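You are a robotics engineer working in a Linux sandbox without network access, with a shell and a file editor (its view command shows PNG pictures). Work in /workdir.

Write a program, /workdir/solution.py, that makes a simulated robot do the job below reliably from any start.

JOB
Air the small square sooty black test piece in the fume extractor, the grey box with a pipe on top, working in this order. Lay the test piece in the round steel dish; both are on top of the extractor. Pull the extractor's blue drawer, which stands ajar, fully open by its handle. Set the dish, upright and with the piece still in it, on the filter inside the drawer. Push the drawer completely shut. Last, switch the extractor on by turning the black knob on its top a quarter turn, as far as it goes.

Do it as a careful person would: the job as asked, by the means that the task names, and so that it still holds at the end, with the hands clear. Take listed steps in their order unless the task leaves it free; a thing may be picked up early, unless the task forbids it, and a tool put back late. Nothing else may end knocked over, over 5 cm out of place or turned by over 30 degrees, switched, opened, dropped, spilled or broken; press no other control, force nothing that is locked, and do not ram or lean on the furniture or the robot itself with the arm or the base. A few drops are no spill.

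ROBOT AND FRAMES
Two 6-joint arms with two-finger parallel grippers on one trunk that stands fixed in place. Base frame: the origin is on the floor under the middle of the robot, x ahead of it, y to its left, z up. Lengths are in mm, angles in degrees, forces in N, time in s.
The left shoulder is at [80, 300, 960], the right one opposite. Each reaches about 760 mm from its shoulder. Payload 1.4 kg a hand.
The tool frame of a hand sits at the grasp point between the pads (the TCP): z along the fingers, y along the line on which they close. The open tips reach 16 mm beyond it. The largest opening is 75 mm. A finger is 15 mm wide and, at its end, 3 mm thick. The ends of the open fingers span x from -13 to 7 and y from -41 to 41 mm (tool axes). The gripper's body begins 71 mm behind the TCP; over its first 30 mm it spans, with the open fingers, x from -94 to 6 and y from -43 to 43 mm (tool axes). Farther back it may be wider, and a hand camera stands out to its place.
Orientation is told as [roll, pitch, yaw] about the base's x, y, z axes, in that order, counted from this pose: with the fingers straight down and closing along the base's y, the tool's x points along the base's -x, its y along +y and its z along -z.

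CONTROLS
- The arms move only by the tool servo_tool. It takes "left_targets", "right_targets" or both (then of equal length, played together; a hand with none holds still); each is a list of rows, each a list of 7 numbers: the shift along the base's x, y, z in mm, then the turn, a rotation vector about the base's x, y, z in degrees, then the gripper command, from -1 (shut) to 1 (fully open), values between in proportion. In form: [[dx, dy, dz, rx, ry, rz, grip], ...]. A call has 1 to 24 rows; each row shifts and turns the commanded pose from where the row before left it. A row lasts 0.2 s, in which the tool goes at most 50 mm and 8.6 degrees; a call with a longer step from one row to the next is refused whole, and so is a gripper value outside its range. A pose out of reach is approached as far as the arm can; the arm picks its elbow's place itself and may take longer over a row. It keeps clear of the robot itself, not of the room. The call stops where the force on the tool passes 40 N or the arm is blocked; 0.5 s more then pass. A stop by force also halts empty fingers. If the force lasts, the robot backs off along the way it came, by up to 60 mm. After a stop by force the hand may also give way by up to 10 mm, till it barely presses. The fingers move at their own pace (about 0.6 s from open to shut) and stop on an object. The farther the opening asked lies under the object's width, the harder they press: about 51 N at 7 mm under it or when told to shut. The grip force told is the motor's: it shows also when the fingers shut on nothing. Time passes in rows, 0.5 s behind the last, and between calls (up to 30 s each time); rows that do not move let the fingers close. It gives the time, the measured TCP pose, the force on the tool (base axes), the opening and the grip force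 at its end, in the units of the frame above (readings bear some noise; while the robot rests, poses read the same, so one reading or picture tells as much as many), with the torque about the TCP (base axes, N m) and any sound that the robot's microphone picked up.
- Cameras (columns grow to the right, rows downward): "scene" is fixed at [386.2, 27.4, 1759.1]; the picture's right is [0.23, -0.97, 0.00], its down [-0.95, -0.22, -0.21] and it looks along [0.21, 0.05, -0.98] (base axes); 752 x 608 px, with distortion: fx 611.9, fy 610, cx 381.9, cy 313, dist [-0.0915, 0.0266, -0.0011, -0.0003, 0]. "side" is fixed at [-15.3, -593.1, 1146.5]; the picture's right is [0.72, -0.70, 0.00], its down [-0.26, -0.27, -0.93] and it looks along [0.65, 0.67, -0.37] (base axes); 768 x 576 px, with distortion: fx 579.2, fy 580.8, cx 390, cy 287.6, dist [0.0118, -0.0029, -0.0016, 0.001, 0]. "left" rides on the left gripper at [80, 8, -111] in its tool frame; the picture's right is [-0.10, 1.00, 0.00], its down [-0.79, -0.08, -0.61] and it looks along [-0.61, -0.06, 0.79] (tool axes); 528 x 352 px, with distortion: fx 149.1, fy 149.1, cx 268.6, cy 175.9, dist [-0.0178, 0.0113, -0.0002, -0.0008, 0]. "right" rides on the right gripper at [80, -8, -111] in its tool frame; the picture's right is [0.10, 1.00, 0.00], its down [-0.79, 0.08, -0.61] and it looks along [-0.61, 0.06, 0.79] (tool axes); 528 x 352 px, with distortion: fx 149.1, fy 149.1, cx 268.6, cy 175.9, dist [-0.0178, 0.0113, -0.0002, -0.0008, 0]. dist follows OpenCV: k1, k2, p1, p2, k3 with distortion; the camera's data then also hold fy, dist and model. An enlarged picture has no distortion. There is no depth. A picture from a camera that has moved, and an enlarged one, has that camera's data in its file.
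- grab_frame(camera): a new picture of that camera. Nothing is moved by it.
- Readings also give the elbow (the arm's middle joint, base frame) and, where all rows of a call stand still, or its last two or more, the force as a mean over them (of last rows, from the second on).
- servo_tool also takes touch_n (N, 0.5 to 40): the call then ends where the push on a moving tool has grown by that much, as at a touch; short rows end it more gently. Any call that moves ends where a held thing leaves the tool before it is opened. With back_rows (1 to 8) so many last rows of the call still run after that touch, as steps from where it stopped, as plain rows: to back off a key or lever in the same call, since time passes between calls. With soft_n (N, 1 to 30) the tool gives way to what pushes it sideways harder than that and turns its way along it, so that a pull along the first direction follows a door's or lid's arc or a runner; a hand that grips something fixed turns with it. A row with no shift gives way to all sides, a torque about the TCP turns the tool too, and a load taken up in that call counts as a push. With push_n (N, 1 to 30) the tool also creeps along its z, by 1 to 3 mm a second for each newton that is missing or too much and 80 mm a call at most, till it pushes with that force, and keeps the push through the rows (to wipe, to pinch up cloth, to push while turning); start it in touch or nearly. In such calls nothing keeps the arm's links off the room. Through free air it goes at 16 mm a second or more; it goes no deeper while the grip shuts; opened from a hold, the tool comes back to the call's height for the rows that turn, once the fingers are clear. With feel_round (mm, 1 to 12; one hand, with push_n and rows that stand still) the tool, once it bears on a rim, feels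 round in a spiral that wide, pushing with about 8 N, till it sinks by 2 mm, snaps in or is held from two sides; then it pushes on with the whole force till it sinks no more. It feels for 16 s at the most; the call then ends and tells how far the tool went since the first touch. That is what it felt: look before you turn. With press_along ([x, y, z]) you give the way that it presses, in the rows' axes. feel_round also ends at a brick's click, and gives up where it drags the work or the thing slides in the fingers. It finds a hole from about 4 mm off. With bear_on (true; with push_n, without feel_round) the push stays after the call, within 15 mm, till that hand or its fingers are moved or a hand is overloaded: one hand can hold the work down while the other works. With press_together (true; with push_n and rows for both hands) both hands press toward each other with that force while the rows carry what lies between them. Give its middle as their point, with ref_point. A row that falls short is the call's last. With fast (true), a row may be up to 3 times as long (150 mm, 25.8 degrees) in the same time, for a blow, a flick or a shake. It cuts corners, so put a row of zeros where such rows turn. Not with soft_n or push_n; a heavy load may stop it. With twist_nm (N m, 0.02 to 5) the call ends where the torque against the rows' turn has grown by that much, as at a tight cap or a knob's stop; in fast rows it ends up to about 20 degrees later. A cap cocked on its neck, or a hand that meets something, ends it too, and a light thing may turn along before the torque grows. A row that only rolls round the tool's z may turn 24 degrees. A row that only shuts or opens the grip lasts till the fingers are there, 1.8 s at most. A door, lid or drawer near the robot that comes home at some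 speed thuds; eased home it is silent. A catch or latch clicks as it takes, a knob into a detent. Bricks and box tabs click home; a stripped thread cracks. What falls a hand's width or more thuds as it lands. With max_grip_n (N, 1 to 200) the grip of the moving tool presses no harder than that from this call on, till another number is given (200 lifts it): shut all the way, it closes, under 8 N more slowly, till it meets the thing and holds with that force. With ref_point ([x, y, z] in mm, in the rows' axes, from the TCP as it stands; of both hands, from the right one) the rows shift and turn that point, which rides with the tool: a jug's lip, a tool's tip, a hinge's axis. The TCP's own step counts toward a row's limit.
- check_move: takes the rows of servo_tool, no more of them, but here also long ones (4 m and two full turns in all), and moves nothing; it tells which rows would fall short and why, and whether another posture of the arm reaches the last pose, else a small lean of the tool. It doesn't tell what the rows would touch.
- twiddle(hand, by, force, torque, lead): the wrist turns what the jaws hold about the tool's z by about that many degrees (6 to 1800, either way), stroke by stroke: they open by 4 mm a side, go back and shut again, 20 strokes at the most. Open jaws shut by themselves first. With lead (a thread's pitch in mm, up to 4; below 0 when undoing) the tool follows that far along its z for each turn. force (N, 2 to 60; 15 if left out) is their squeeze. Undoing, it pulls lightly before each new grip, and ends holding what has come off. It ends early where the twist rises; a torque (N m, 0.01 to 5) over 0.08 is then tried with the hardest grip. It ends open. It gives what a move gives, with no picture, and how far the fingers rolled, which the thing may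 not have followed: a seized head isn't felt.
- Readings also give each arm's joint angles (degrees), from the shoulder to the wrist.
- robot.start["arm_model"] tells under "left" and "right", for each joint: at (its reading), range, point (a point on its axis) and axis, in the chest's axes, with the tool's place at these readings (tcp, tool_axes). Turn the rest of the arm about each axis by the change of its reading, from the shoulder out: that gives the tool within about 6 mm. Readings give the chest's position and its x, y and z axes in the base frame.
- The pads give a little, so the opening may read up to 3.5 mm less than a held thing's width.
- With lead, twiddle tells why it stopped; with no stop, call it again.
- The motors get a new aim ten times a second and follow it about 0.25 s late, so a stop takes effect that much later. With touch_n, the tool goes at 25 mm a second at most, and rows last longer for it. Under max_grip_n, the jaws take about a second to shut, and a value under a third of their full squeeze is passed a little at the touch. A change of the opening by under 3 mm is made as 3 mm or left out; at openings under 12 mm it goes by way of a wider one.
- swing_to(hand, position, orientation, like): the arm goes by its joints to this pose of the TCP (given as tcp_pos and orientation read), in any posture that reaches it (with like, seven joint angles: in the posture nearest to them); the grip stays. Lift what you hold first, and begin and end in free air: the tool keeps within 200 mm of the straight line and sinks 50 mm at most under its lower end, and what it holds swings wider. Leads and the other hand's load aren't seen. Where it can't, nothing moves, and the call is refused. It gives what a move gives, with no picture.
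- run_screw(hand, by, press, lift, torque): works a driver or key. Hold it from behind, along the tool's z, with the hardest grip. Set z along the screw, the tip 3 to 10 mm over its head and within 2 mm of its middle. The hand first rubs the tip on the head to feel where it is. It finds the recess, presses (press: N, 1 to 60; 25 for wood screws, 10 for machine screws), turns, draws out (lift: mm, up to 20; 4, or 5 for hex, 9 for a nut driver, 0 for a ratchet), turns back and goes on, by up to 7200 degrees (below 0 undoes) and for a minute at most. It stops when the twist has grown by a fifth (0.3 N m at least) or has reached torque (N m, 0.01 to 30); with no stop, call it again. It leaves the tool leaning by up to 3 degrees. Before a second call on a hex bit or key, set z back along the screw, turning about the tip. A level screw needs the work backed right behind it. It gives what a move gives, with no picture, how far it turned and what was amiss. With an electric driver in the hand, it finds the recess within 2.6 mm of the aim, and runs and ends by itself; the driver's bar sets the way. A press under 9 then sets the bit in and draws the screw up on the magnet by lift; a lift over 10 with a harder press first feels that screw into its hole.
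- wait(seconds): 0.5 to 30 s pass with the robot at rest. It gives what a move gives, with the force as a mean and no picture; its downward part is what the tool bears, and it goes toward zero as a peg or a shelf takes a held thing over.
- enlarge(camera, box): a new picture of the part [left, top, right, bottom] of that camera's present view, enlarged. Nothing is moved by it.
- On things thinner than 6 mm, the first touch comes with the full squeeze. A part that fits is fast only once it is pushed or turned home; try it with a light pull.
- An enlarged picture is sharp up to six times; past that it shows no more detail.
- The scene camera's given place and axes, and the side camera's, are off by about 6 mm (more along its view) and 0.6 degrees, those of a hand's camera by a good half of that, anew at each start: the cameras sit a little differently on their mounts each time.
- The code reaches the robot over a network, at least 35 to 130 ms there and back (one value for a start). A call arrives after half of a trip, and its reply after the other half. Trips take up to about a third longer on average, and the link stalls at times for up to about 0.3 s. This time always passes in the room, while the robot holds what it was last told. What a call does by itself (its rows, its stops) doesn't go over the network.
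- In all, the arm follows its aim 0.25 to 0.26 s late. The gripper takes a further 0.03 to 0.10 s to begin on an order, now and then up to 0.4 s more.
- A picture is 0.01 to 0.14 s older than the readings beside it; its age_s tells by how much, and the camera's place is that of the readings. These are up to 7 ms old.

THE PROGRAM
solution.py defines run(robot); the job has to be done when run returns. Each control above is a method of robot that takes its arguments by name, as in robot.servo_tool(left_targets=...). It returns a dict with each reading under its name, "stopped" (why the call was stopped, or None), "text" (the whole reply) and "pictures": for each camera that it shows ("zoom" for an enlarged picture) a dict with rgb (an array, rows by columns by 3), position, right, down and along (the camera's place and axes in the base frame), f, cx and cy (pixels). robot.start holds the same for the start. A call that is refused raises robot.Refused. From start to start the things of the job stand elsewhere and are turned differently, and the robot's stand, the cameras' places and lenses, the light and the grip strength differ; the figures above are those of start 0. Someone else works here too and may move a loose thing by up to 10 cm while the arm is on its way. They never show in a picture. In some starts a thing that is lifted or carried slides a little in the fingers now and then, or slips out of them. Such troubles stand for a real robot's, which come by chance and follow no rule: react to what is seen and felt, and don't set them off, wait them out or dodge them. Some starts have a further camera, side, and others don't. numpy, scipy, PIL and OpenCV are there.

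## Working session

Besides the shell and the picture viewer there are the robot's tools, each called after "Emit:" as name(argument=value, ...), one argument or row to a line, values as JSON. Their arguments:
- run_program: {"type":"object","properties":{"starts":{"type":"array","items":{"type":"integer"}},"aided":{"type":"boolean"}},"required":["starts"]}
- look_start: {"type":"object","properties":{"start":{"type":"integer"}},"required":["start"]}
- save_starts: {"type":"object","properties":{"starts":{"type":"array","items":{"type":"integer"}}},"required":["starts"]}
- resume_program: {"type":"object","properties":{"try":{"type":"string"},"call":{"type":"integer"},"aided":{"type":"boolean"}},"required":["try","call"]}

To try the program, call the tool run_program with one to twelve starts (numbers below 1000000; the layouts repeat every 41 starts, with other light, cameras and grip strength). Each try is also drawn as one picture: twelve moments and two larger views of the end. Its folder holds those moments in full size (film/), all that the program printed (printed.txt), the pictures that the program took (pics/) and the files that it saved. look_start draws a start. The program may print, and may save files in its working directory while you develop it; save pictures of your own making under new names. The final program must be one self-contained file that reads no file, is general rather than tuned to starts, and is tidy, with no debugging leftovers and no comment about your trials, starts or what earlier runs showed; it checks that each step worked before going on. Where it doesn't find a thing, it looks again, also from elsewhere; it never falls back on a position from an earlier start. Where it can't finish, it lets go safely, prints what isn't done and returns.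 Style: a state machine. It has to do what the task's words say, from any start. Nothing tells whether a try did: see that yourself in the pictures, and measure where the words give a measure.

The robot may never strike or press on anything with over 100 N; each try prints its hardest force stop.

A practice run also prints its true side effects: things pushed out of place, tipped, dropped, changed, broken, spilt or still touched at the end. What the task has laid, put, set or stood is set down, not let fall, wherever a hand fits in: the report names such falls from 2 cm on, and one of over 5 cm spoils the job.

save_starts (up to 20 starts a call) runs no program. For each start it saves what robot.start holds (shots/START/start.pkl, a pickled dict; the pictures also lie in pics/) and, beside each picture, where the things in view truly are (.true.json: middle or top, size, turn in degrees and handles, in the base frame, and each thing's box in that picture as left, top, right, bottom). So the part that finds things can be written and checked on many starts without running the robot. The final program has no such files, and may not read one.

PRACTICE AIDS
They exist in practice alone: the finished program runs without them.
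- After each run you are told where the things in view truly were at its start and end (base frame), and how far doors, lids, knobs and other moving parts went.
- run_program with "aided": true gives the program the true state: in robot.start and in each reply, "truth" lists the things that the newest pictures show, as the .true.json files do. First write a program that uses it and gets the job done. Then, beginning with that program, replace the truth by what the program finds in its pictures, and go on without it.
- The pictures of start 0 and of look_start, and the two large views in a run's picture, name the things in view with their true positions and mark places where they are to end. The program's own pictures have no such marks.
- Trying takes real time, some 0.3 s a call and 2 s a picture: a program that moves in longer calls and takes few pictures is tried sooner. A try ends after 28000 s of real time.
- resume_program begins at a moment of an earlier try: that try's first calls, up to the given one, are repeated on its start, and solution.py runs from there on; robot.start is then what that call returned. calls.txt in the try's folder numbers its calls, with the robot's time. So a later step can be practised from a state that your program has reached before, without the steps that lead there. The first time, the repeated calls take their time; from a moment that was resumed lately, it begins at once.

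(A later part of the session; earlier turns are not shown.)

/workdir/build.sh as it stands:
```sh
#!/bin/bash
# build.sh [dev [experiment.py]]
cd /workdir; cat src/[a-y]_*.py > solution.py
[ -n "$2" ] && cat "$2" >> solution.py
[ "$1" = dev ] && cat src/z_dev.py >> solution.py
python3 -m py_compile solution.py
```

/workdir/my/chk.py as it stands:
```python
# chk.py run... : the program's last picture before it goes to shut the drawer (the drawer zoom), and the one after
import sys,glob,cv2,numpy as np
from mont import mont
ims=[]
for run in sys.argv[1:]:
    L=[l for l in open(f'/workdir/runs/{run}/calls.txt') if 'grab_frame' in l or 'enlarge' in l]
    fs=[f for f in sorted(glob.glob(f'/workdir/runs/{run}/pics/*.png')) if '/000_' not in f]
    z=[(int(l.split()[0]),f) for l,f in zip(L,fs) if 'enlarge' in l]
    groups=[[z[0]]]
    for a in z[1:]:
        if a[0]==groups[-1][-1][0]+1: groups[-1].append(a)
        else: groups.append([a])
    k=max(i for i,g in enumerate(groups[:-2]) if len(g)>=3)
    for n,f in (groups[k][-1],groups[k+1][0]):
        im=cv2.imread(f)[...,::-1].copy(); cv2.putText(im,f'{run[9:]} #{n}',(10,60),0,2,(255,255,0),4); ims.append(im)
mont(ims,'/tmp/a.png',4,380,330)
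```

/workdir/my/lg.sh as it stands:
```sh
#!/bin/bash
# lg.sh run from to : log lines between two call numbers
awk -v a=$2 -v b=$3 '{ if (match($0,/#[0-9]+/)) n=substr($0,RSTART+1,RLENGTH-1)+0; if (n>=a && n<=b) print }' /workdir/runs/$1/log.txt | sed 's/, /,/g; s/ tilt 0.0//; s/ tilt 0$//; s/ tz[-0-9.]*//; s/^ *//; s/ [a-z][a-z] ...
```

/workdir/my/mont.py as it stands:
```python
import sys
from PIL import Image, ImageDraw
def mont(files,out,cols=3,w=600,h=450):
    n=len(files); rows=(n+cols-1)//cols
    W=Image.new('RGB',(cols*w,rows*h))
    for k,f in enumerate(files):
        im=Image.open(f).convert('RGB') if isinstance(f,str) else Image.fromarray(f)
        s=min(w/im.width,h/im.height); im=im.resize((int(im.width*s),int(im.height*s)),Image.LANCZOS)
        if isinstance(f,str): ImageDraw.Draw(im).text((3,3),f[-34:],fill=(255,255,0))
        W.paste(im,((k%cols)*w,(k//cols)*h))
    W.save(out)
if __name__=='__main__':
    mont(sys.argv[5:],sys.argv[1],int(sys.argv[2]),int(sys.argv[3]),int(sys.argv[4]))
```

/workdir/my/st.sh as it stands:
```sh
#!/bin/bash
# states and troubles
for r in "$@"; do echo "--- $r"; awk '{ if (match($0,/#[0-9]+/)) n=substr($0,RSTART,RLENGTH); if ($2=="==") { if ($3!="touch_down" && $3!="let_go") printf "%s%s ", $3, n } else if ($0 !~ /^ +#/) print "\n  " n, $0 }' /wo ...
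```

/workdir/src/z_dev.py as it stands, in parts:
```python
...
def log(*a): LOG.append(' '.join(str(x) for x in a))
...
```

```bash
cd /workdir/my && ./st.sh $(ls ../runs | grep ^026) | grep -v 'real\|job is done'; grep 'as far as' ../runs/026*/log.txt | sed 's/.*_start//; s/, /,/g; s/hand out of reach.approached as far as the arm can//' | cut -c1-260; cat > rs.py <<'EOF'
import sys,glob,re,numpy as np
np.set_printoptions(precision=1,suppress=True,linewidth=200)
R={}
for f in glob.glob(f'/workdir/runs/{sys.argv[1]}*/log.txt'):
    for l in open(f):
        if ' resid ' in l: R.setdefault(l.split()[3],[]).append((np.array([eval(x) for x in re.findall(r'\[.*?\]',l)]),f.split('/')[3]+l.split()[0]))
for k,v in R.items():
    A=np.array([a for a,_ in v]); print(k,len(A)); print(' joints p50/95/100',*np.percentile(abs(A[:,0]),(50,95,100),axis=0))
    for i,n in((1,'aim'),(2,'goal')):
        d=np.linalg.norm(A[:,i,:3],axis=1); print('  ',n,np.percentile(d,(50,90,95,100)),np.percentile(np.linalg.norm(A[:,i,3:],axis=1),(50,90,95,100)),[v[j][1] for j in np.argsort(-d)[:4]])
EOF
python3 rs.py 026
```

```text
--- 026_start134
survey take_piece#9 lay_piece#26 open_drawer#40 take_dish#60 set_dish#76 shut_drawer#93 turn_knob#116 
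--- 026_start41
survey take_piece#9 lay_piece#31 open_drawer#43 take_dish#65 set_dish#82 shut_drawer#100 turn_knob#123 
  #137 [300s] TURN_KNOB: the fingers don't hold the knob
turn_knob#140 
--- 026_start47
survey take_piece#9 draw_piece_nearer#11 take_piece#37 lay_piece#55 open_drawer#67 take_dish#88 set_dish#104 shut_drawer#122 turn_knob#147 
--- 026_start50
survey take_piece#9 lay_piece#27 open_drawer#40 take_dish#62 set_dish#79 shut_drawer#96 turn_knob#119 
--- 026_start51
survey take_piece#8 draw_piece_nearer#10 take_piece#32 lay_piece#52 open_drawer#66 take_dish#88 set_dish#109 shut_drawer#127 turn_knob#150 
--- 026_start52
survey take_piece#9 lay_piece#25 open_drawer#39 take_dish#59 set_dish#79 shut_drawer#99 turn_knob#123 
--- 026_start79
survey take_piece#9 lay_piece#29 open_drawer#43 take_dish#65 set_dish#82 shut_drawer#99 turn_knob#123 
--- 026_start93
survey take_piece#9 lay_piece#25 open_drawer#38 take_dish#58 set_dish#74 shut_drawer#91 turn_knob#115 
- 137
 joints p50/95/100 [0.1 0.1 0.2 0.2 0.1 0.1] [0.2 0.6 1.2 3.  0.4 0.3] [0.5 1.3 2.7 8.5 0.7 0.8]
   aim [ 1.7  5.1  9.1 26.8] [0.3 1.  2.1 5.9] ['026_start79#127', '026_start79#131', '026_start93#121', '026_start52#126']
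   goal [ 3.1  7.7 11.6 27. ] [0.5 1.3 1.9 6.6] ['026_start79#127', '026_start52#126', '026_start79#131', '026_start134#119']
piece 8
 joints p50/95/100 [0.  0.2 0.3 0.6 0.2 0. ] [0.1 0.3 0.5 1.1 0.4 0.2] [0.1 0.3 0.5 1.1 0.4 0.2]
   aim [3.1 4.5 4.5 4.5] [0.6 0.9 1.  1. ] ['026_start134#27', '026_start79#30', '026_start50#28', '026_start47#56']
   goal [ 5.7 12.1 12.9 13.6] [0.7 1.8 1.9 1.9] ['026_start41#32', '026_start51#53', '026_start52#26', '026_start79#30']
dish/piece 16
 joints p50/95/100 [0.  0.5 0.7 1.4 0.8 0.2] [0.1 0.7 1.4 1.9 1.  0.4] [0.1 0.8 1.5 2.  1.1 0.4]
   aim [16.7 23.6 24.1 25.6] [2.8 3.4 3.6 3.6] ['026_start52#81', '026_start51#111', '026_start52#84', '026_start51#114']
   goal [ 5.4  9.4 11.1 13. ] [1.1 1.5 1.7 1.9] ['026_start93#76', '026_start79#84', '026_start47#106', '026_start50#81']
```

```bash
cd /workdir/my && ./lg.sh 026_start79 78 99 | grep -v 'spot\|look\|load'; ./lg.sh 026_start79 123 147 | grep -v 'spot\|look'; echo; ./lg.sh 026_start41 125 140
```

```text
#78 l n5 d[7,-1,19] at [-10.4,-134.5,37.1] q[-25,65,44,27,-22,-51] F[11,-5,0] o28.1 
#79 l n6 d[0,0,0] at [-10.7,-133.2,37.7] q[-25,65,44,27,-22,-51] F[2,0,0] o4.8 
#80 l n12 d[14,-6,61] at [-17.3,-135.3,53.7] q[-25,64,42,32,-22,-50] F[-7,3,-6] o4.8 
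#81 l n1 d[0,0,0] at [-17.3,-135.3,54.6] q[-25,64,42,32,-22,-50] F[-6,3,-6] o4.8 
[184s] == set_dish
#83 l n18 d[-160,-180,10] at [-3.7,-361.5,57.5] q[-51,57,54,22,2,-23] F[6,-7,-5] o4.8 
#84 l n18 d[-61,-42,-194] at [-23.6,-431.6,-112.6] q[-59,73,64,-4,10,-14] F[-7,12,2] o4.8 
#84 resid l dish/piece [0.0,-0.5,-0.6,-1.4,0.9,0.1] [6.8,-6.0,13.3,-1.9,-1.7,0.8] [-4.4,-5.1,-8.1,-1.1,1.5,-0.1]
#85 l n1 d[0,0,0] at [-23.6,-431.6,-112.6] q[-59,73,64,-4,10,-14] F[-4,7,-2] o4.8 
#87 l n3 d[3,-1,-21] at [-19.1,-427.2,-138.5] q[-60,78,61,-6,14,-14] F[-2,2,-4] o4.8 
#87 resid l dish/piece [0.0,-0.5,-0.6,-1.4,1.0,-0.3] [6.8,-5.9,13.5,-1.6,-1.9,0.6] [1.2,0.1,0.6,-0.4,-0.3,0.4]
#88 l n1 d[0,0,0] at [-19.1,-427.2,-138.5] q[-60,78,61,-6,14,-14] F[-3,5,-1] o4.8 
#90 l n3 d[-2,-3,-8] at [-19.8,-428.4,-149.2] q[-60,79,60,-7,14,-15] F[-7,13,2] o4.8 
#91 l n4 d[3,0,-8] at [-17.5,-427.4,-157.0] q[-60,81,58,-8,15,-15] F[-4,8,1] o4.8 
#92 l n3 d[1,-2,-2] at [-14.6,-428.1,-158.1] q[-60,82,57,-8,15,-15] F[-4,8,-1] o4.8 
[207s] == let_go
#93 l n12 d[-20,20,-42] at [-15.2,-429.2,-161.7] q[-60,82,57,-9,14,-15] F[-1,2,2] o4.8 
#94 l n6 d[0,0,0] at [-15.2,-429.1,-161.7] q[-60,82,57,-9,14,-15] F[0,1,1] o27.8 
#95 l n9 d[-17,-10,61] at [-24.2,-443.7,-115.1] q[-62,74,63,-5,16,-14] F[1,-4,-3] o27.8 
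#96 l n20 d[15,68,298] at [-56.7,-392.7,189.6] q[-58,44,47,44,16,-12] F[4,-7,2] o27.8 
#97 l n20 d[-115,463,-27] at [-460.1,-159.6,191.6] q[0,4,98,77,0,0] F[4,0,1] o27.8 
#97 resid l - [0.2,-0.6,-0.2,0.3,-0.2,0.1] [-0.8,0.5,3.5,-0.2,-0.5,0.3] [-0.4,0.5,4.3,0.9,0.1,-0.2]
[226s] == shut_drawer
#123 r n23 d[-219,-210,309] at [-28.8,-581.8,189.6] q[0,4,99,76,0,0] F[0,1,-1] o36.5 
#123 resid r - [0.1,0.3,-0.7,-0.2,-0.0,-0.0] [4.0,0.3,1.5,-0.0,-0.6,0.0] [2.7,3.5,3.2,0.9,-0.9,-0.1]
[294s] == turn_knob
#125 l n6 d[0,0,0] at [-461.4,-160.2,191.8] q[0,3,99,77,0,0] F[1,0,0] o27.8 
#126 l n13 d[161,-144,-50] at [-251.1,-144.5,136.7] q[-13,34,69,71,-3,70] F[-6,3,-3] o27.8 
#127 l n13 d[78,-82,-26] at [-114.7,-131.4,102.0] q[-20,60,32,76,-1,108] F[-8,3,-6] o27.8 
#127 resid l - [0.0,0.2,-2.7,8.5,-0.0,0.1] [-24.7,9.4,4.6,2.0,5.6,0.1] [23.6,13.1,1.0,2.6,-6.1,0.3]
#128 l n1 d[0,0,0] at [-112.4,-130.3,106.0] q[-20,60,31,76,-1,108] F[-10,4,-6] o27.8 
#129 l n1 d[0,0,0] at [-112.1,-130.2,106.5] q[-20,60,31,76,-1,108] F[-9,4,-6] o27.8 
#131 l n3 d[5,0,-46] at [-112.1,-132.3,65.0] q[-20,65,30,75,-2,107] F[-6,2,-3] o27.8 
#131 resid l - [0.0,0.2,-1.3,6.3,-0.0,0.1] [-20.3,7.5,0.3,1.7,4.9,0.1] [16.8,8.8,3.0,1.8,-4.0,-0.1]
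#132 l n1 d[0,0,0] at [-112.1,-132.2,65.0] q[-20,65,30,75,-2,107] F[-7,2,-3] o27.8 
#134 l n5 d[1,2,-3] at [-133.4,-141.4,47.9] q[-19,64,35,77,-2,107] F[15,-6,0] o27.8 
#135 l n2 d[3,-4,2] at [-131.2,-142.3,53.0] q[-19,63,36,76,-2,107] F[10,-3,1] o27.8 
#136 l n8 d[0,0,-30] at [-129.3,-141.6,26.5] q[-20,63,42,70,-2,107] F[8,-3,0] o27.8 
#137 l n6 d[0,0,0] at [-131.1,-142.2,23.7] q[-20,63,43,69,-2,107] F[-10,3,0] o10.1 
#138 l n17 d[0,1,4] at [-129.3,-142.5,25.1] q[-19,65,40,64,-3,65] F[10,-4,-1] o12.0 
#139 l n17 d[1,2,-4] at [-131.3,-142.7,25.3] q[-22,64,40,58,-2,21] F[-10,4,-1] o11.5  heard: click
#140 l n4 d[-1,1,-2] at [-129.3,-143.0,26.3] q[-22,66,37,60,-2,19] F[2,-1,0] o11.5 
#141 l n5 d[2,0,8] at [-130.2,-142.7,27.3] q[-22,63,41,57,-3,15] F[4,-3,0] o12.5 
#142 l n4 d[-1,2,-6] at [-130.6,-143.7,26.1] q[-23,64,41,57,-2,11] F[-3,0,0] o13.9 
#143 l n6 d[0,0,0] at [-133.1,-141.5,26.8] q[-23,64,40,58,-2,6] F[-2,1,-1] o25.9 
[336s] == let_go
#144 l n3 d[0,-1,-6] at [-133.3,-140.3,25.0] q[-23,64,41,57,-2,6] F[9,-3,2] o25.9 
#145 l n10 d[-5,4,64] at [-140.0,-141.9,83.7] q[-23,62,31,68,-2,6] F[8,-4,2] o25.9 
#146 l n22 d[-249,219,94] at [-462.4,-165.4,193.0] q[0,3,99,78,-1,0] F[0,0,-1] o25.9 
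#146 resid l - [0.3,-0.4,-0.7,0.7,-0.2,-0.3] [-0.5,0.7,4.8,-0.2,-0.4,-0.0] [-2.8,-4.6,5.1,-0.2,-0.0,-0.5]
[345s] The job is done.
real 345s

#125 l n6 d[0,0,0] at [-461.5,-214.0,194.2] q[0,3,98,78,0,0] F[2,0,0] o25.6 
#126 l n13 d[175,-123,-66] at [-254.4,-175.3,134.3] q[-9,37,68,72,-3,66] F[-6,1,-2] o25.6 
#127 l n13 d[97,-59,-33] at [-143.9,-146.9,96.3] q[-15,65,25,83,0,100] F[10,-2,0] o25.6 
#127 resid l - [-0.1,-0.4,1.7,-1.4,0.1,0.2] [0.7,-1.3,-3.6,0.0,-0.1,0.0] [-1.4,0.9,-4.6,-0.1,1.0,-0.1]
#128 l n1 d[0,0,0] at [-142.5,-146.1,98.1] q[-15,65,24,83,0,100] F[7,0,2] o25.6 
#129 look l  jump [3.1,1.2,8.8,1.0,-2.5,0.1] ex0.77/140 dr0.63/55 kn0.77/56
#130 l n4 d[1,-3,-59] at [-137.1,-147.1,51.4] q[-15,67,34,75,0,100] F[-12,4,-2] o25.2 
#130 resid l - [-0.1,0.2,-0.9,-0.5,0.1,0.2] [4.9,-2.4,2.8,-0.2,-1.2,0.0] [-3.6,-3.8,-10.6,-0.6,1.0,-0.1]
#131 l n1 d[0,0,0] at [-141.1,-149.5,49.6] q[-15,67,34,76,0,100] F[-15,4,-2] o25.2 
#132 look l  jump [-7.4,-3.9,-10.2,-0.7,1.6,-0.0] ex0.76/90 dr0.55/65 kn0.79/24
#133 l n4 d[20,-2,8] at [-146.3,-150.8,40.5] q[-15,70,28,79,0,100] F[-5,1,2] o25.2 
#134 l n4 d[8,-3,9] at [-144.5,-150.9,42.4] q[-15,67,33,75,0,100] F[-18,6,-2] o24.8 
#135 l n9 d[-6,2,-35] at [-146.3,-153.4,36.3] q[-15,67,34,75,-1,100] F[-8,2,6] o24.8 
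#136 l n7 d[3,0,-14] at [-145.9,-154.9,32.8] q[-15,68,33,76,-1,100] F[-11,4,9] o24.8 
#137 l n6 d[0,0,0] at [-136.4,-147.7,24.5] q[-15,69,35,71,-1,100] F[-8,3,5] o0.0 
[300s] TURN_KNOB: the fingers don't hold the knob
[300s] == let_go
#138 l n7 d[-22,4,13] at [-137.4,-148.6,25.2] q[-15,68,35,71,-1,100] F[4,-1,2] o0.0 
#139 l n6 d[0,0,0] at [-146.9,-157.0,23.5] q[-15,69,34,75,-1,100] F[-1,0,2] o25.6 
#140 l n9 d[-26,7,64] at [-159.3,-162.5,79.7] q[-15,65,29,84,-1,100] F[6,-2,2] o26.0 
[307s] == turn_knob
```

```bash
cd /workdir/my && for r in 93:118:122 52:125:129 134:118:122 50:121:125 47:150:154; do IFS=: read a b c <<< $r; echo $a; ./lg.sh 026_start$a $b $c | grep -v 'spot\|look'; done; python3 - <<'EOF'
import glob,re,numpy as np
Q=[]
for f in glob.glob('/workdir/runs/02*/log.txt')+glob.glob('/workdir/runs/01[6-9]*/log.txt'):
    for l in open(f):
        m=re.search(r' l n.* q(\[.*?\])',l)
        if m: Q.append(eval(m.group(1)))
Q=np.array(Q)
for lo in range(84,116,3):
    s=Q[(Q[:,5]>=lo)&(Q[:,5]<lo+3)]; print(lo,len(s),sorted(s[:,3].tolist())[-8:])
EOF
```

```text
93
#118 l n24 d[234,-216,-83] at [-132.9,-140.0,105.0] q[-20,59,33,82,1,111] F[-8,3,-3] o27.7 
#118 resid l - [0.1,0.3,-1.2,3.4,-0.0,-0.1] [-9.4,4.9,0.7,0.9,2.4,0.1] [9.1,6.0,4.0,1.6,-2.7,0.0]
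#119 l n1 d[0,0,0] at [-132.9,-140.0,105.0] q[-20,59,33,82,1,111] F[-9,3,-3] o27.7 
#121 l n4 d[8,-1,-47] at [-117.7,-135.3,57.1] q[-20,67,28,79,0,110] F[-12,5,-2] o27.7 
#121 resid l - [0.1,0.3,-1.2,4.7,-0.0,-0.1] [-14.6,6.6,0.4,1.3,3.6,0.1] [11.3,5.8,-4.9,1.1,-2.4,-0.2]
#122 l n1 d[0,0,0] at [-115.5,-134.3,60.5] q[-20,67,27,79,0,110] F[-11,3,-2] o27.7 
52
#125 l n6 d[0,0,0] at [-458.6,-158.9,193.6] q[0,3,99,77,1,0] F[3,0,2] o25.1 
#126 l n24 d[235,-221,-80] at [-127.5,-138.1,111.8] q[-20,59,31,81,0,110] F[-10,3,-4] o25.1 
#126 resid l - [0.1,0.2,-0.8,4.3,-0.1,0.0] [-14.2,5.8,-0.6,1.2,3.5,0.1] [14.6,7.9,10.8,2.2,-4.4,-0.0]
#127 l n1 d[0,0,0] at [-127.5,-138.1,111.8] q[-20,59,31,81,0,110] F[-8,4,-3] o25.1 
#129 l n4 d[4,-4,-53] at [-129.4,-141.7,59.3] q[-20,66,31,81,0,110] F[-10,5,-2] o25.1 
#129 resid l - [0.1,0.2,-1.1,3.1,-0.1,0.0] [-8.7,3.8,2.3,0.7,2.1,0.1] [1.5,0.1,-2.7,-0.1,-0.2,0.3]
134
#118 l n6 d[0,0,0] at [-456.4,-154.5,191.9] q[0,4,98,77,1,-1] F[2,0,0] o27.7 
#119 l n24 d[231,-221,-86] at [-129.4,-138.6,105.4] q[-20,59,32,82,0,110] F[0,1,-2] o27.7 
#119 resid l - [-0.1,0.6,-1.3,3.9,0.0,0.3] [-11.6,3.5,-0.7,1.1,2.9,0.2] [12.7,7.4,4.4,1.7,-3.5,0.4]
#120 l n1 d[0,0,0] at [-129.1,-138.5,105.9] q[-20,59,32,82,0,110] F[-6,3,-2] o27.7 
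#122 l n3 d[6,-6,-45] at [-130.6,-143.4,53.2] q[-20,66,31,81,0,110] F[11,-3,-1] o27.7 
#122 resid l - [-0.1,0.6,-1.5,3.0,0.0,0.3] [-7.7,2.1,0.8,0.7,1.9,0.2] [0.3,-1.7,-8.8,-0.3,0.5,-0.2]
50
#121 l n6 d[0,0,0] at [-460.0,-158.6,191.2] q[0,3,99,77,0,0] F[4,0,1] o25.2 
#122 l n24 d[227,-215,-85] at [-147.4,-147.3,107.6] q[-19,59,33,86,-2,106] F[-8,3,-2] o25.2 
#122 resid l - [0.0,0.3,-0.3,0.3,0.1,-0.2] [-0.6,0.4,-1.2,0.2,0.3,-0.2] [-1.5,0.3,6.6,0.2,-0.3,0.2]
#123 l n1 d[0,0,0] at [-147.4,-147.3,107.6] q[-19,59,33,86,-2,106] F[-7,4,-2] o25.2 
#125 l n3 d[14,-8,-47] at [-131.2,-142.7,62.2] q[-19,66,30,82,-3,106] F[-11,3,0] o25.2 
#125 resid l - [0.0,0.3,-0.3,0.3,0.1,-0.2] [-0.7,0.4,-1.3,0.2,0.3,-0.2] [1.6,-0.1,0.1,0.1,-0.2,-0.0]
47
#150 l n13 d[159,-117,-51] at [-261.9,-175.5,136.5] q[-9,34,69,71,-2,66] F[-5,2,-2] o25.5 
#151 l n13 d[100,-63,-31] at [-143.6,-148.2,109.9] q[-15,62,26,83,0,106] F[-7,2,-2] o25.5 
#151 resid l - [0.1,-0.3,0.7,-0.4,0.1,0.1] [0.4,1.4,-0.3,0.0,-0.0,0.2] [2.2,0.9,8.8,0.2,-1.0,-0.0]
#152 l n1 d[0,0,0] at [-143.6,-148.2,109.9] q[-15,62,26,83,0,106] F[-6,2,0] o25.5 
#154 l n3 d[8,-6,-51] at [-134.9,-146.3,57.2] q[-15,66,30,77,0,106] F[-6,2,0] o25.5 
#154 resid l - [0.1,-0.1,-0.3,-0.4,0.1,0.1] [3.6,0.6,3.0,-0.2,-0.9,0.2] [-1.7,-3.2,-4.8,-0.5,0.6,0.1]
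84 0 []
87 18 [44, 44, 49, 49, 51, 51, 60, 60]
90 0 []
93 0 []
96 63 [18, 18, 18, 18, 18, 18, 18, 18]
99 49 [76, 79, 80, 80, 83, 83, 83, 84]
102 32 [80, 80, 83, 83, 84, 84, 84, 84]
105 53 [83, 83, 83, 83, 85, 85, 86, 86]
108 212 [85, 86, 86, 86, 86, 86, 86, 86]
111 55 [82, 82, 82, 82, 82, 84, 84, 84]
114 0 []
```

```bash
cd /workdir && cat > solution.py <<'EOF'
def run(robot):
    def show(tag, r):
        print(tag, r['left_tcp_pos'], r['left_joint angles'], r['left_ft_force'], r['left_torque'], r['stopped'], [l for l in r['text'].split('\n') if not l.startswith(('right_','chest','left_','t:','left joints allow'))])
    show('start', robot.start)
    g = 2 * 28 / 75 - 1
    print(robot.check_move(left_targets=[[0,0,0,0,0,0.1,g]])['text'][:400])
    for k in range(3): show('roll-3', robot.servo_tool(left_targets=[[0,0,0,0,0,-1.5,g]]*2))
    for k in range(3): show('roll+3', robot.servo_tool(left_targets=[[0,0,0,0,0,1.5,g]]*2))
    for k in range(3): show('in 4', robot.servo_tool(left_targets=[[-1.9,.7,0,0,0,0,g]]*2))
    for k in range(4): show('out 4', robot.servo_tool(left_targets=[[1.9,-.7,0,0,0,0,g]]*2))
EOF
```

```text
(no output)
```

Emit:
resume_program(
  try="026_start79",
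  call=129,
)

```text
start 79: the program ran to its end; ended at 249 s after 14 calls; force stops 2, the hardest at 40 N; side effects: none; picture: runs/027_start79/film.png
truly, at the start (base frame, mm): sooty test piece middle [676.0, 266.0, 804.0], turned 112.0 degrees; steel parts dish middle [708.0, 21.0, 821.0], turned -164.0 degrees; filter drawer middle [582.0, -68.0, 607.0], slid to 60.0 (shut 0.0, open 300.0); used filter middle [658.0, 7.0, 584.0], turned -45.0 degrees; extractor switch middle [552.0, 85.0, 811.0], turned to 0.0 degrees (shut 0.0, open 90.0); fire extinguisher middle [190.0, -615.0, 809.0], turned -135.0 degrees
truly, at the end (base frame, mm): sooty test piece middle [710.0, 40.0, 623.0], turned 61.0 degrees; steel parts dish middle [708.0, 42.0, 626.0], turned -149.0 degrees; filter drawer middle [625.0, -26.0, 607.0], slid to -0.0 (shut 0.0, open 300.0); used filter middle [700.0, 49.0, 584.0], turned -45.0 degrees; extractor switch middle [552.0, 85.0, 811.0], turned to 0.0 degrees (shut 0.0, open 90.0); fire extinguisher middle [190.0, -615.0, 809.0], turned -135.0 degrees
truly, parts that move: filter drawer slides from 0 (shut) to 300 (open) mm: 60 at the start, -0 to 300 on the way, -0 at the end; extractor switch turns from 0 (shut) to 90 (open) degrees: 0 at the start, 0 to 0 on the way, 0 at the end
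e []
roll-3 [591.5, 59.1, 895.0] [19.8, 64.7, 0.0, 27.8, 71.4, 88.7, 102.8] [-5.0, 1.2, -4.8] [0.0, -0.12, 0.03] stopped in row 2 (left hand): the force on the tool passed its limit at 40 N (the readings are from after the stop); the commanded pose is now the measured one ['stops so far: 1, the hardest at 40 N', 'stopped in row 2 (left hand): the force on the tool passed its limit at 40 N (the readings are from after the stop); the commanded pose is now the measured one']
roll-3 [589.4, 59.5, 912.9] [19.6, 62.6, 0.0, 28.1, 71.7, 88.0, 100.2] [-27.3, 9.3, -9.2] [-0.06, -0.31, 0.06] None ['stops so far: 1, the hardest at 40 N']
roll+3 [587.5, 59.9, 899.8] [19.7, 63.9, 0.0, 28.3, 71.8, 88.1, 100.3] [10.9, -4.9, 2.4] [0.07, 0.07, 0.0] stopped in row 1 (left hand): the force on the tool passed its limit at 40 N (the readings are from after the stop); the commanded pose is now the measured one ['stops so far: 2, the hardest at 40 N', 'stopped in row 1 (left hand): the force on the tool passed its limit at 40 N (the readings are from after the stop); the commanded pose is now the measured one']
roll+3 [588.2, 59.7, 902.5] [19.8, 62.0, 0.0, 31.4, 70.2, 88.6, 103.2] [13.8, -4.6, 1.9] [0.01, 0.09, -0.03] None ['stops so far: 2, the hardest at 40 N']
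roll+3 [589.7, 60.1, 904.0] [20.1, 60.4, 0.0, 34.4, 68.4, 89.7, 106.3] [11.2, -3.5, 3.0] [0.04, 0.1, -0.05] None ['stops so far: 2, the hardest at 40 N']
in 4 [584.8, 61.8, 901.8] [20.1, 58.1, 0.0, 39.0, 66.4, 89.6, 106.3] [10.4, -3.4, 1.2] [0.02, 0.05, -0.01] None ['stops so far: 2, the hardest at 40 N']
in 4 [580.7, 63.1, 901.3] [20.1, 56.2, 0.0, 42.9, 64.6, 89.6, 106.3] [10.4, -3.8, 1.9] [-0.03, 0.03, -0.06] None ['stops so far: 2, the hardest at 40 N']
in 4 [577.1, 64.6, 901.1] [20.1, 54.6, 0.0, 45.7, 63.3, 89.6, 106.3] [8.6, -2.0, 0.5] [-0.01, 0.04, -0.01] None ['stops so far: 2, the hardest at 40 N']
out 4 [583.4, 61.9, 917.7] [20.1, 54.2, 0.0, 43.4, 63.7, 89.6, 106.3] [-8.4, 4.8, -1.5] [-0.11, -0.06, -0.03] None ['stops so far: 2, the hardest at 40 N']
out 4 [585.1, 60.7, 915.2] [20.2, 55.7, 0.0, 41.2, 64.9, 89.6, 106.4] [-13.7, 5.4, -3.5] [-0.05, -0.07, -0.07] None ['stops so far: 2, the hardest at 40 N']
out 4 [589.7, 58.8, 914.7] [20.2, 58.0, 0.0, 37.0, 66.7, 89.6, 106.4] [-8.8, 5.3, -2.9] [-0.07, -0.06, -0.04] None ['stops so far: 2, the hardest at 40 N']
out 4 [592.1, 58.7, 912.9] [20.1, 60.2, 0.0, 33.0, 68.9, 89.6, 106.4] [-14.8, 5.6, -3.8] [-0.08, -0.03, -0.03] None ['stops so far: 2, the hardest at 40 N']
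```

```bash
cd /workdir && ./build.sh
```

```text
(no output)
```

```bash
cd /workdir && cmp solution.py my/solution_023.py && echo same; ls runs | tail -20; cd my && python3 chk.py 023_start223; wc -l ../src/*.py
```

```text
same
023_start215
023_start216
023_start217
023_start218
023_start219
023_start220
023_start221
023_start222
023_start223
024_start216
025_start216
026_start134
026_start41
026_start47
026_start50
026_start51
026_start52
026_start79
026_start93
027_start79
  172 ../src/a_geom.py
  135 ../src/b_kin.py
  361 ../src/c_vision.py
  220 ../src/d_arm.py
  231 ../src/e_scene.py
  354 ../src/f_plan.py
  411 ../src/g_job.py
   88 ../src/z_dev.py
 1972 total
```

```bash
cd /workdir && cat src/d_arm.py
```

```text
# -------------------------------------------------------------------------------------- arms

class Setback(Exception):
    """A step has not worked."""


class Arm:
    """One arm. It learns from its own camera where the hand truly is, and makes up for sticking joints.

    A posture holds the joints' true angles; the readings differ from it by offsets and droop.
    """

    def __init__(self, robot, side):
        self.robot, self.side = robot, side
        self.base = self.told_base = np.eye(4)
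        self.reply = robot.start
        self.aim = tool_of(robot.start, side)
        self.play = np.zeros(6)
        self.gap = WIDEST
        self.load = {}
        self.mount = inv(self.aim) @ camera_of(robot.start["pictures"][side])
        self.mount_known = False
        self.errors = np.zeros(12)
        self.doubt = np.diag(np.square([0.7, 0.9, 1.2, 2.2, 2.2, 2.2, 11, 11, 7, 0.3, 0.3, 0.8]))
        self.home = self.reading

    @property
    def reading(self):
        return joints_of(self.reply, self.side)

    @property
    def posture(self):
        return self.posture_at(self.reading)

    @property
    def tool(self):
        return self.tool_at(self.posture)

    @property
    def opening(self):
        return self.reply[self.side + "_opening"]

    @property
    def force(self):
        return np.linalg.norm(self.reply[self.side + "_ft_force"])

    @property
    def shoulder(self):
        return apply(self.base, ARM_BASE[self.side])

    @property
    def at_rest(self):
        """The posture in which the arm is out of the way: above and behind where it began."""
        return self.posture_at(raised(self.home, 100, 90))

    def posture_at(self, reading):
        return reading + self.errors[:6] + droop(reading)

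    def reading_at(self, posture):
        return posture - self.errors[:6] - droop(posture - self.errors[:6])

    def tool_at(self, posture):
        return self.base @ forward(self.side, posture)

    def room(self, posture):
        return -np.inf if posture is None else joint_room(self.reading_at(posture))

    def solve(self, tool, room=0.0):
        """The posture for a tool pose, or None if it leaves the joints less room than that."""
        posture = backward(self.side, inv(self.base) @ tool)
        return posture if self.room(posture) >= room else None

    def toward(self, tool):
        """The posture for a tool pose that is drawn toward the shoulder as far as need be."""
        inward = unit((self.shoulder - tool[:3, 3]) * (1, 1, 0))
        for distance in range(0, 60, 2):
            posture = self.solve(pose(distance * inward) @ tool, -2.0)
            if posture is not None:
                return posture
        raise Setback(f"a pose is out of the {self.side} arm's reach")

    def along(self, tool, shift, count):
        """So many postures on the straight line from a tool pose to the shifted one."""
        return [self.toward(pose(share * shift) @ tool) for share in np.linspace(0, 1, count)]

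    def raised(self, posture, height, retreat):
        """A posture higher up. An empty hand may lean for it, so that the joints stay in their ranges."""
        higher = raised(posture, height, retreat)
        return higher if self.load else self.posture_at(np.clip(self.reading_at(higher), JOINT_LOW, JOINT_HIGH))

    def bearing(self, point):
        return np.degrees(np.arctan2(*(point - self.shoulder)[1::-1]))

    def sensitivity(self):
        """How the tool's pose, in its own axes, changes with each unknown error."""
        moved = [self.base @ nudge(step[6:]) @ forward(self.side, self.posture + step[:6])
                 for step in 0.01 * np.eye(12)]
        return 100 * np.array([difference(np.eye(4), inv(self.tool) @ tool) for tool in moved]).T

    def spread(self):
        slopes = self.sensitivity()
        return np.hypot(np.sqrt(np.diag(slopes @ self.doubt @ slopes.T)), [3, 3, 3, 0.7, 0.7, 0.7])

    def learn(self, seen_tool, information):
        """One step of a Kalman filter over the joints' offsets and the base's place."""
        slopes = self.sensitivity()
        self.doubt[:6, :6] += np.diag(np.square([0.15, 0.12, 0.15, 0.25, 0.25, 0.2]))
        noise = 3 * np.linalg.inv(information + 1e-4 * np.eye(6)) + np.diag(np.square([0.4] * 3 + [0.12] * 3))
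        gain = self.doubt @ slopes.T @ np.linalg.inv(slopes @ self.doubt @ slopes.T + noise)
        self.errors += gain @ difference(np.eye(4), inv(self.tool) @ seen_tool)
        self.doubt -= gain @ slopes @ self.doubt
        self.base = self.told_base @ nudge(self.errors[6:])

    def lead(self):
        """How far each joint's command lies from its reading."""
        commanded = backward(self.side, self.aim)
        return np.zeros(6) if commanded is None else commanded - self.reading

    def sag(self, posture):
        """How far each joint's command has to lead for the arm to bear its load."""
        def energy(q):
            tool = forward(self.side, q)
            return sum(WEIGHT_OF[name] * (tool @ held)[2, 3] for name, held in self.load.items()) / 1000

        torques = np.degrees([energy(posture + step) - energy(posture) for step in np.eye(6)])
        return np.degrees(torques / STIFFNESS)

    def send(self, aims, **options):
        """Run the commanded pose through these poses. Tells whether the call ran to its end."""
        before, lead, poses = self.reading, self.lead(), [self.aim, *aims]
        rows = [[*map(float, difference(a, b)), 2 * self.gap / WIDEST - 1] for a, b in zip(poses, poses[1:])]
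        self.reply = self.robot.servo_tool(**{self.side + "_targets": rows}, **options)
        self.aim = poses[-1]
        there = tool_of(self.reply, self.side)
        if "now the measured one" in (self.reply["stopped"] or ""):
            self.aim = there
        elif self.reply["stopped"]:
            along = [pose(a[:3, 3] + share * row[:3], (nudge(share * row[:6]) @ a)[:3, :3])
                     for a, row in zip(poses, np.array(rows)) for share in np.linspace(0, 1, 21)]
            self.aim = min(along, key=lambda aim: np.linalg.norm(difference(aim, there)))
        if "as far as the arm can" in self.reply["text"]:
            self.play = np.clip(self.reading - before, -STICTION, STICTION)
            self.aim = forward(self.side, self.reading + self.play + self.sag(self.reading))
        else:
            self.play = np.clip(self.play + self.lead() - lead, -1.3 * STICTION, 1.3 * STICTION)
        return not self.reply["stopped"]

    def follow(self, postures, pace, strain=1.5, **options):
        """Go through the postures at pace mm a row, keeping at most strain degrees of the joints' present pressure."""
        postures = [self.posture, *postures]
        path = np.array([self.reading] + [self.reading_at(blend(a, b, share)) for a, b in zip(postures, postures[1:])
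                                          for share in np.linspace(0, 1, 17)[1:]])
        load, play = self.lead() - self.play, self.play
        sags = np.linspace(self.sag(postures[0]), self.sag(postures[-1]), len(path))
        kept = np.clip(load - sags[0], -strain, strain)
        commands = [path[0] + self.lead()]
        for count, (a, b) in enumerate(zip(path, path[1:]), 1):
            play = np.clip(play + 2.5 * (b - a), np.minimum(play, -STICTION), np.maximum(play, STICTION))
            eased = load + min(count / 8, 1) * (sags[count] + kept - load)
            commands.append(np.clip(b + eased + play, JOINT_LOW - 3, JOINT_HIGH + 3))
        poses = [forward(self.side, command) for command in commands]
        steps = np.array([difference(a, b) for a, b in zip(poses, poses[1:])])
        rows = np.max([np.linalg.norm(steps[:, :3], axis=1) / pace,
                       np.linalg.norm(steps[:, 3:], axis=1) / np.clip(0.3 * pace, 1.0, 5.0),
                       np.abs(np.diff(path[:, :4], axis=0)).max(1) / np.clip(0.2 * pace, 1.0, 3.5)], axis=0)
        clock = np.r_[0, np.cumsum(rows + 1e-6)]
        stops = np.linspace(0, clock[-1], int(clock[-1] / 23) + 2)
        for begin, end in zip(stops, stops[1:]):
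            times = begin + (end - begin) * np.sin(np.linspace(0, np.pi / 2, int(end - begin) + 3)[1:]) ** 2
            aims = np.array([np.interp(times, clock, joint) for joint in np.transpose(commands)]).T
            if not self.send([forward(self.side, aim) for aim in aims], **options):
                return False
        return True

    def move(self, postures, pace, strain=1.5):
        if not self.follow(postures, pace, strain):
            raise Setback(f"the {self.side} arm was stopped: {self.reply['stopped']}")

    def reach(self, tool, pace=10.0, within=None, strain=1.5):
        """Go to a nearby tool pose and, if asked, correct until the hand is within so many mm of it or held up."""
        posture = self.toward(tool)
        self.move([posture], pace, strain)
        for _ in range(5 if within else 0):
            before = self.tool
            shift, turn = np.linalg.norm(difference(before, self.tool_at(posture)).reshape(2, 3), axis=1)
            if shift < within and turn < 0.7 * within:
                break
            self.move([posture], pace, strain + 2)
            if shift > 8 and np.linalg.norm(difference(before, self.tool)[:3]) < 0.25 * shift:
                break

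    def press(self, shift, pace, strain):
        """Ask for a small shift on top of the present pressure. Gives how far the hand has followed it."""
        before = self.tool
        self.follow([self.toward(pose(shift) @ before)], pace, strain)
        return unit(shift) @ difference(before, self.tool)[:3]

    def settle(self):
        """Hold still until the arm has stopped swaying."""
        for _ in range(4):
            before = self.reading
            self.send([self.aim])
            if np.abs(self.reading - before).max() < 0.8:
                break

    def grip(self, gap, force=200.0):
        self.gap = gap
        self.send([self.aim] * 6, max_grip_n=force)

    def hand_bodies(self, tool):
        load = [body for name, held in self.load.items() for body in solids(name, tool @ held)]
        return hand_boxes(tool, self.opening) + load

    def bodies(self, base=None):
        base = self.base if base is None else base
        tool = base @ forward(self.side, self.posture)
        camera = Box((0, -22, -138), (104, 22, -104), tool)
        return [*self.hand_bodies(tool), camera, *arm_drums(self.side, self.posture, base)]
```

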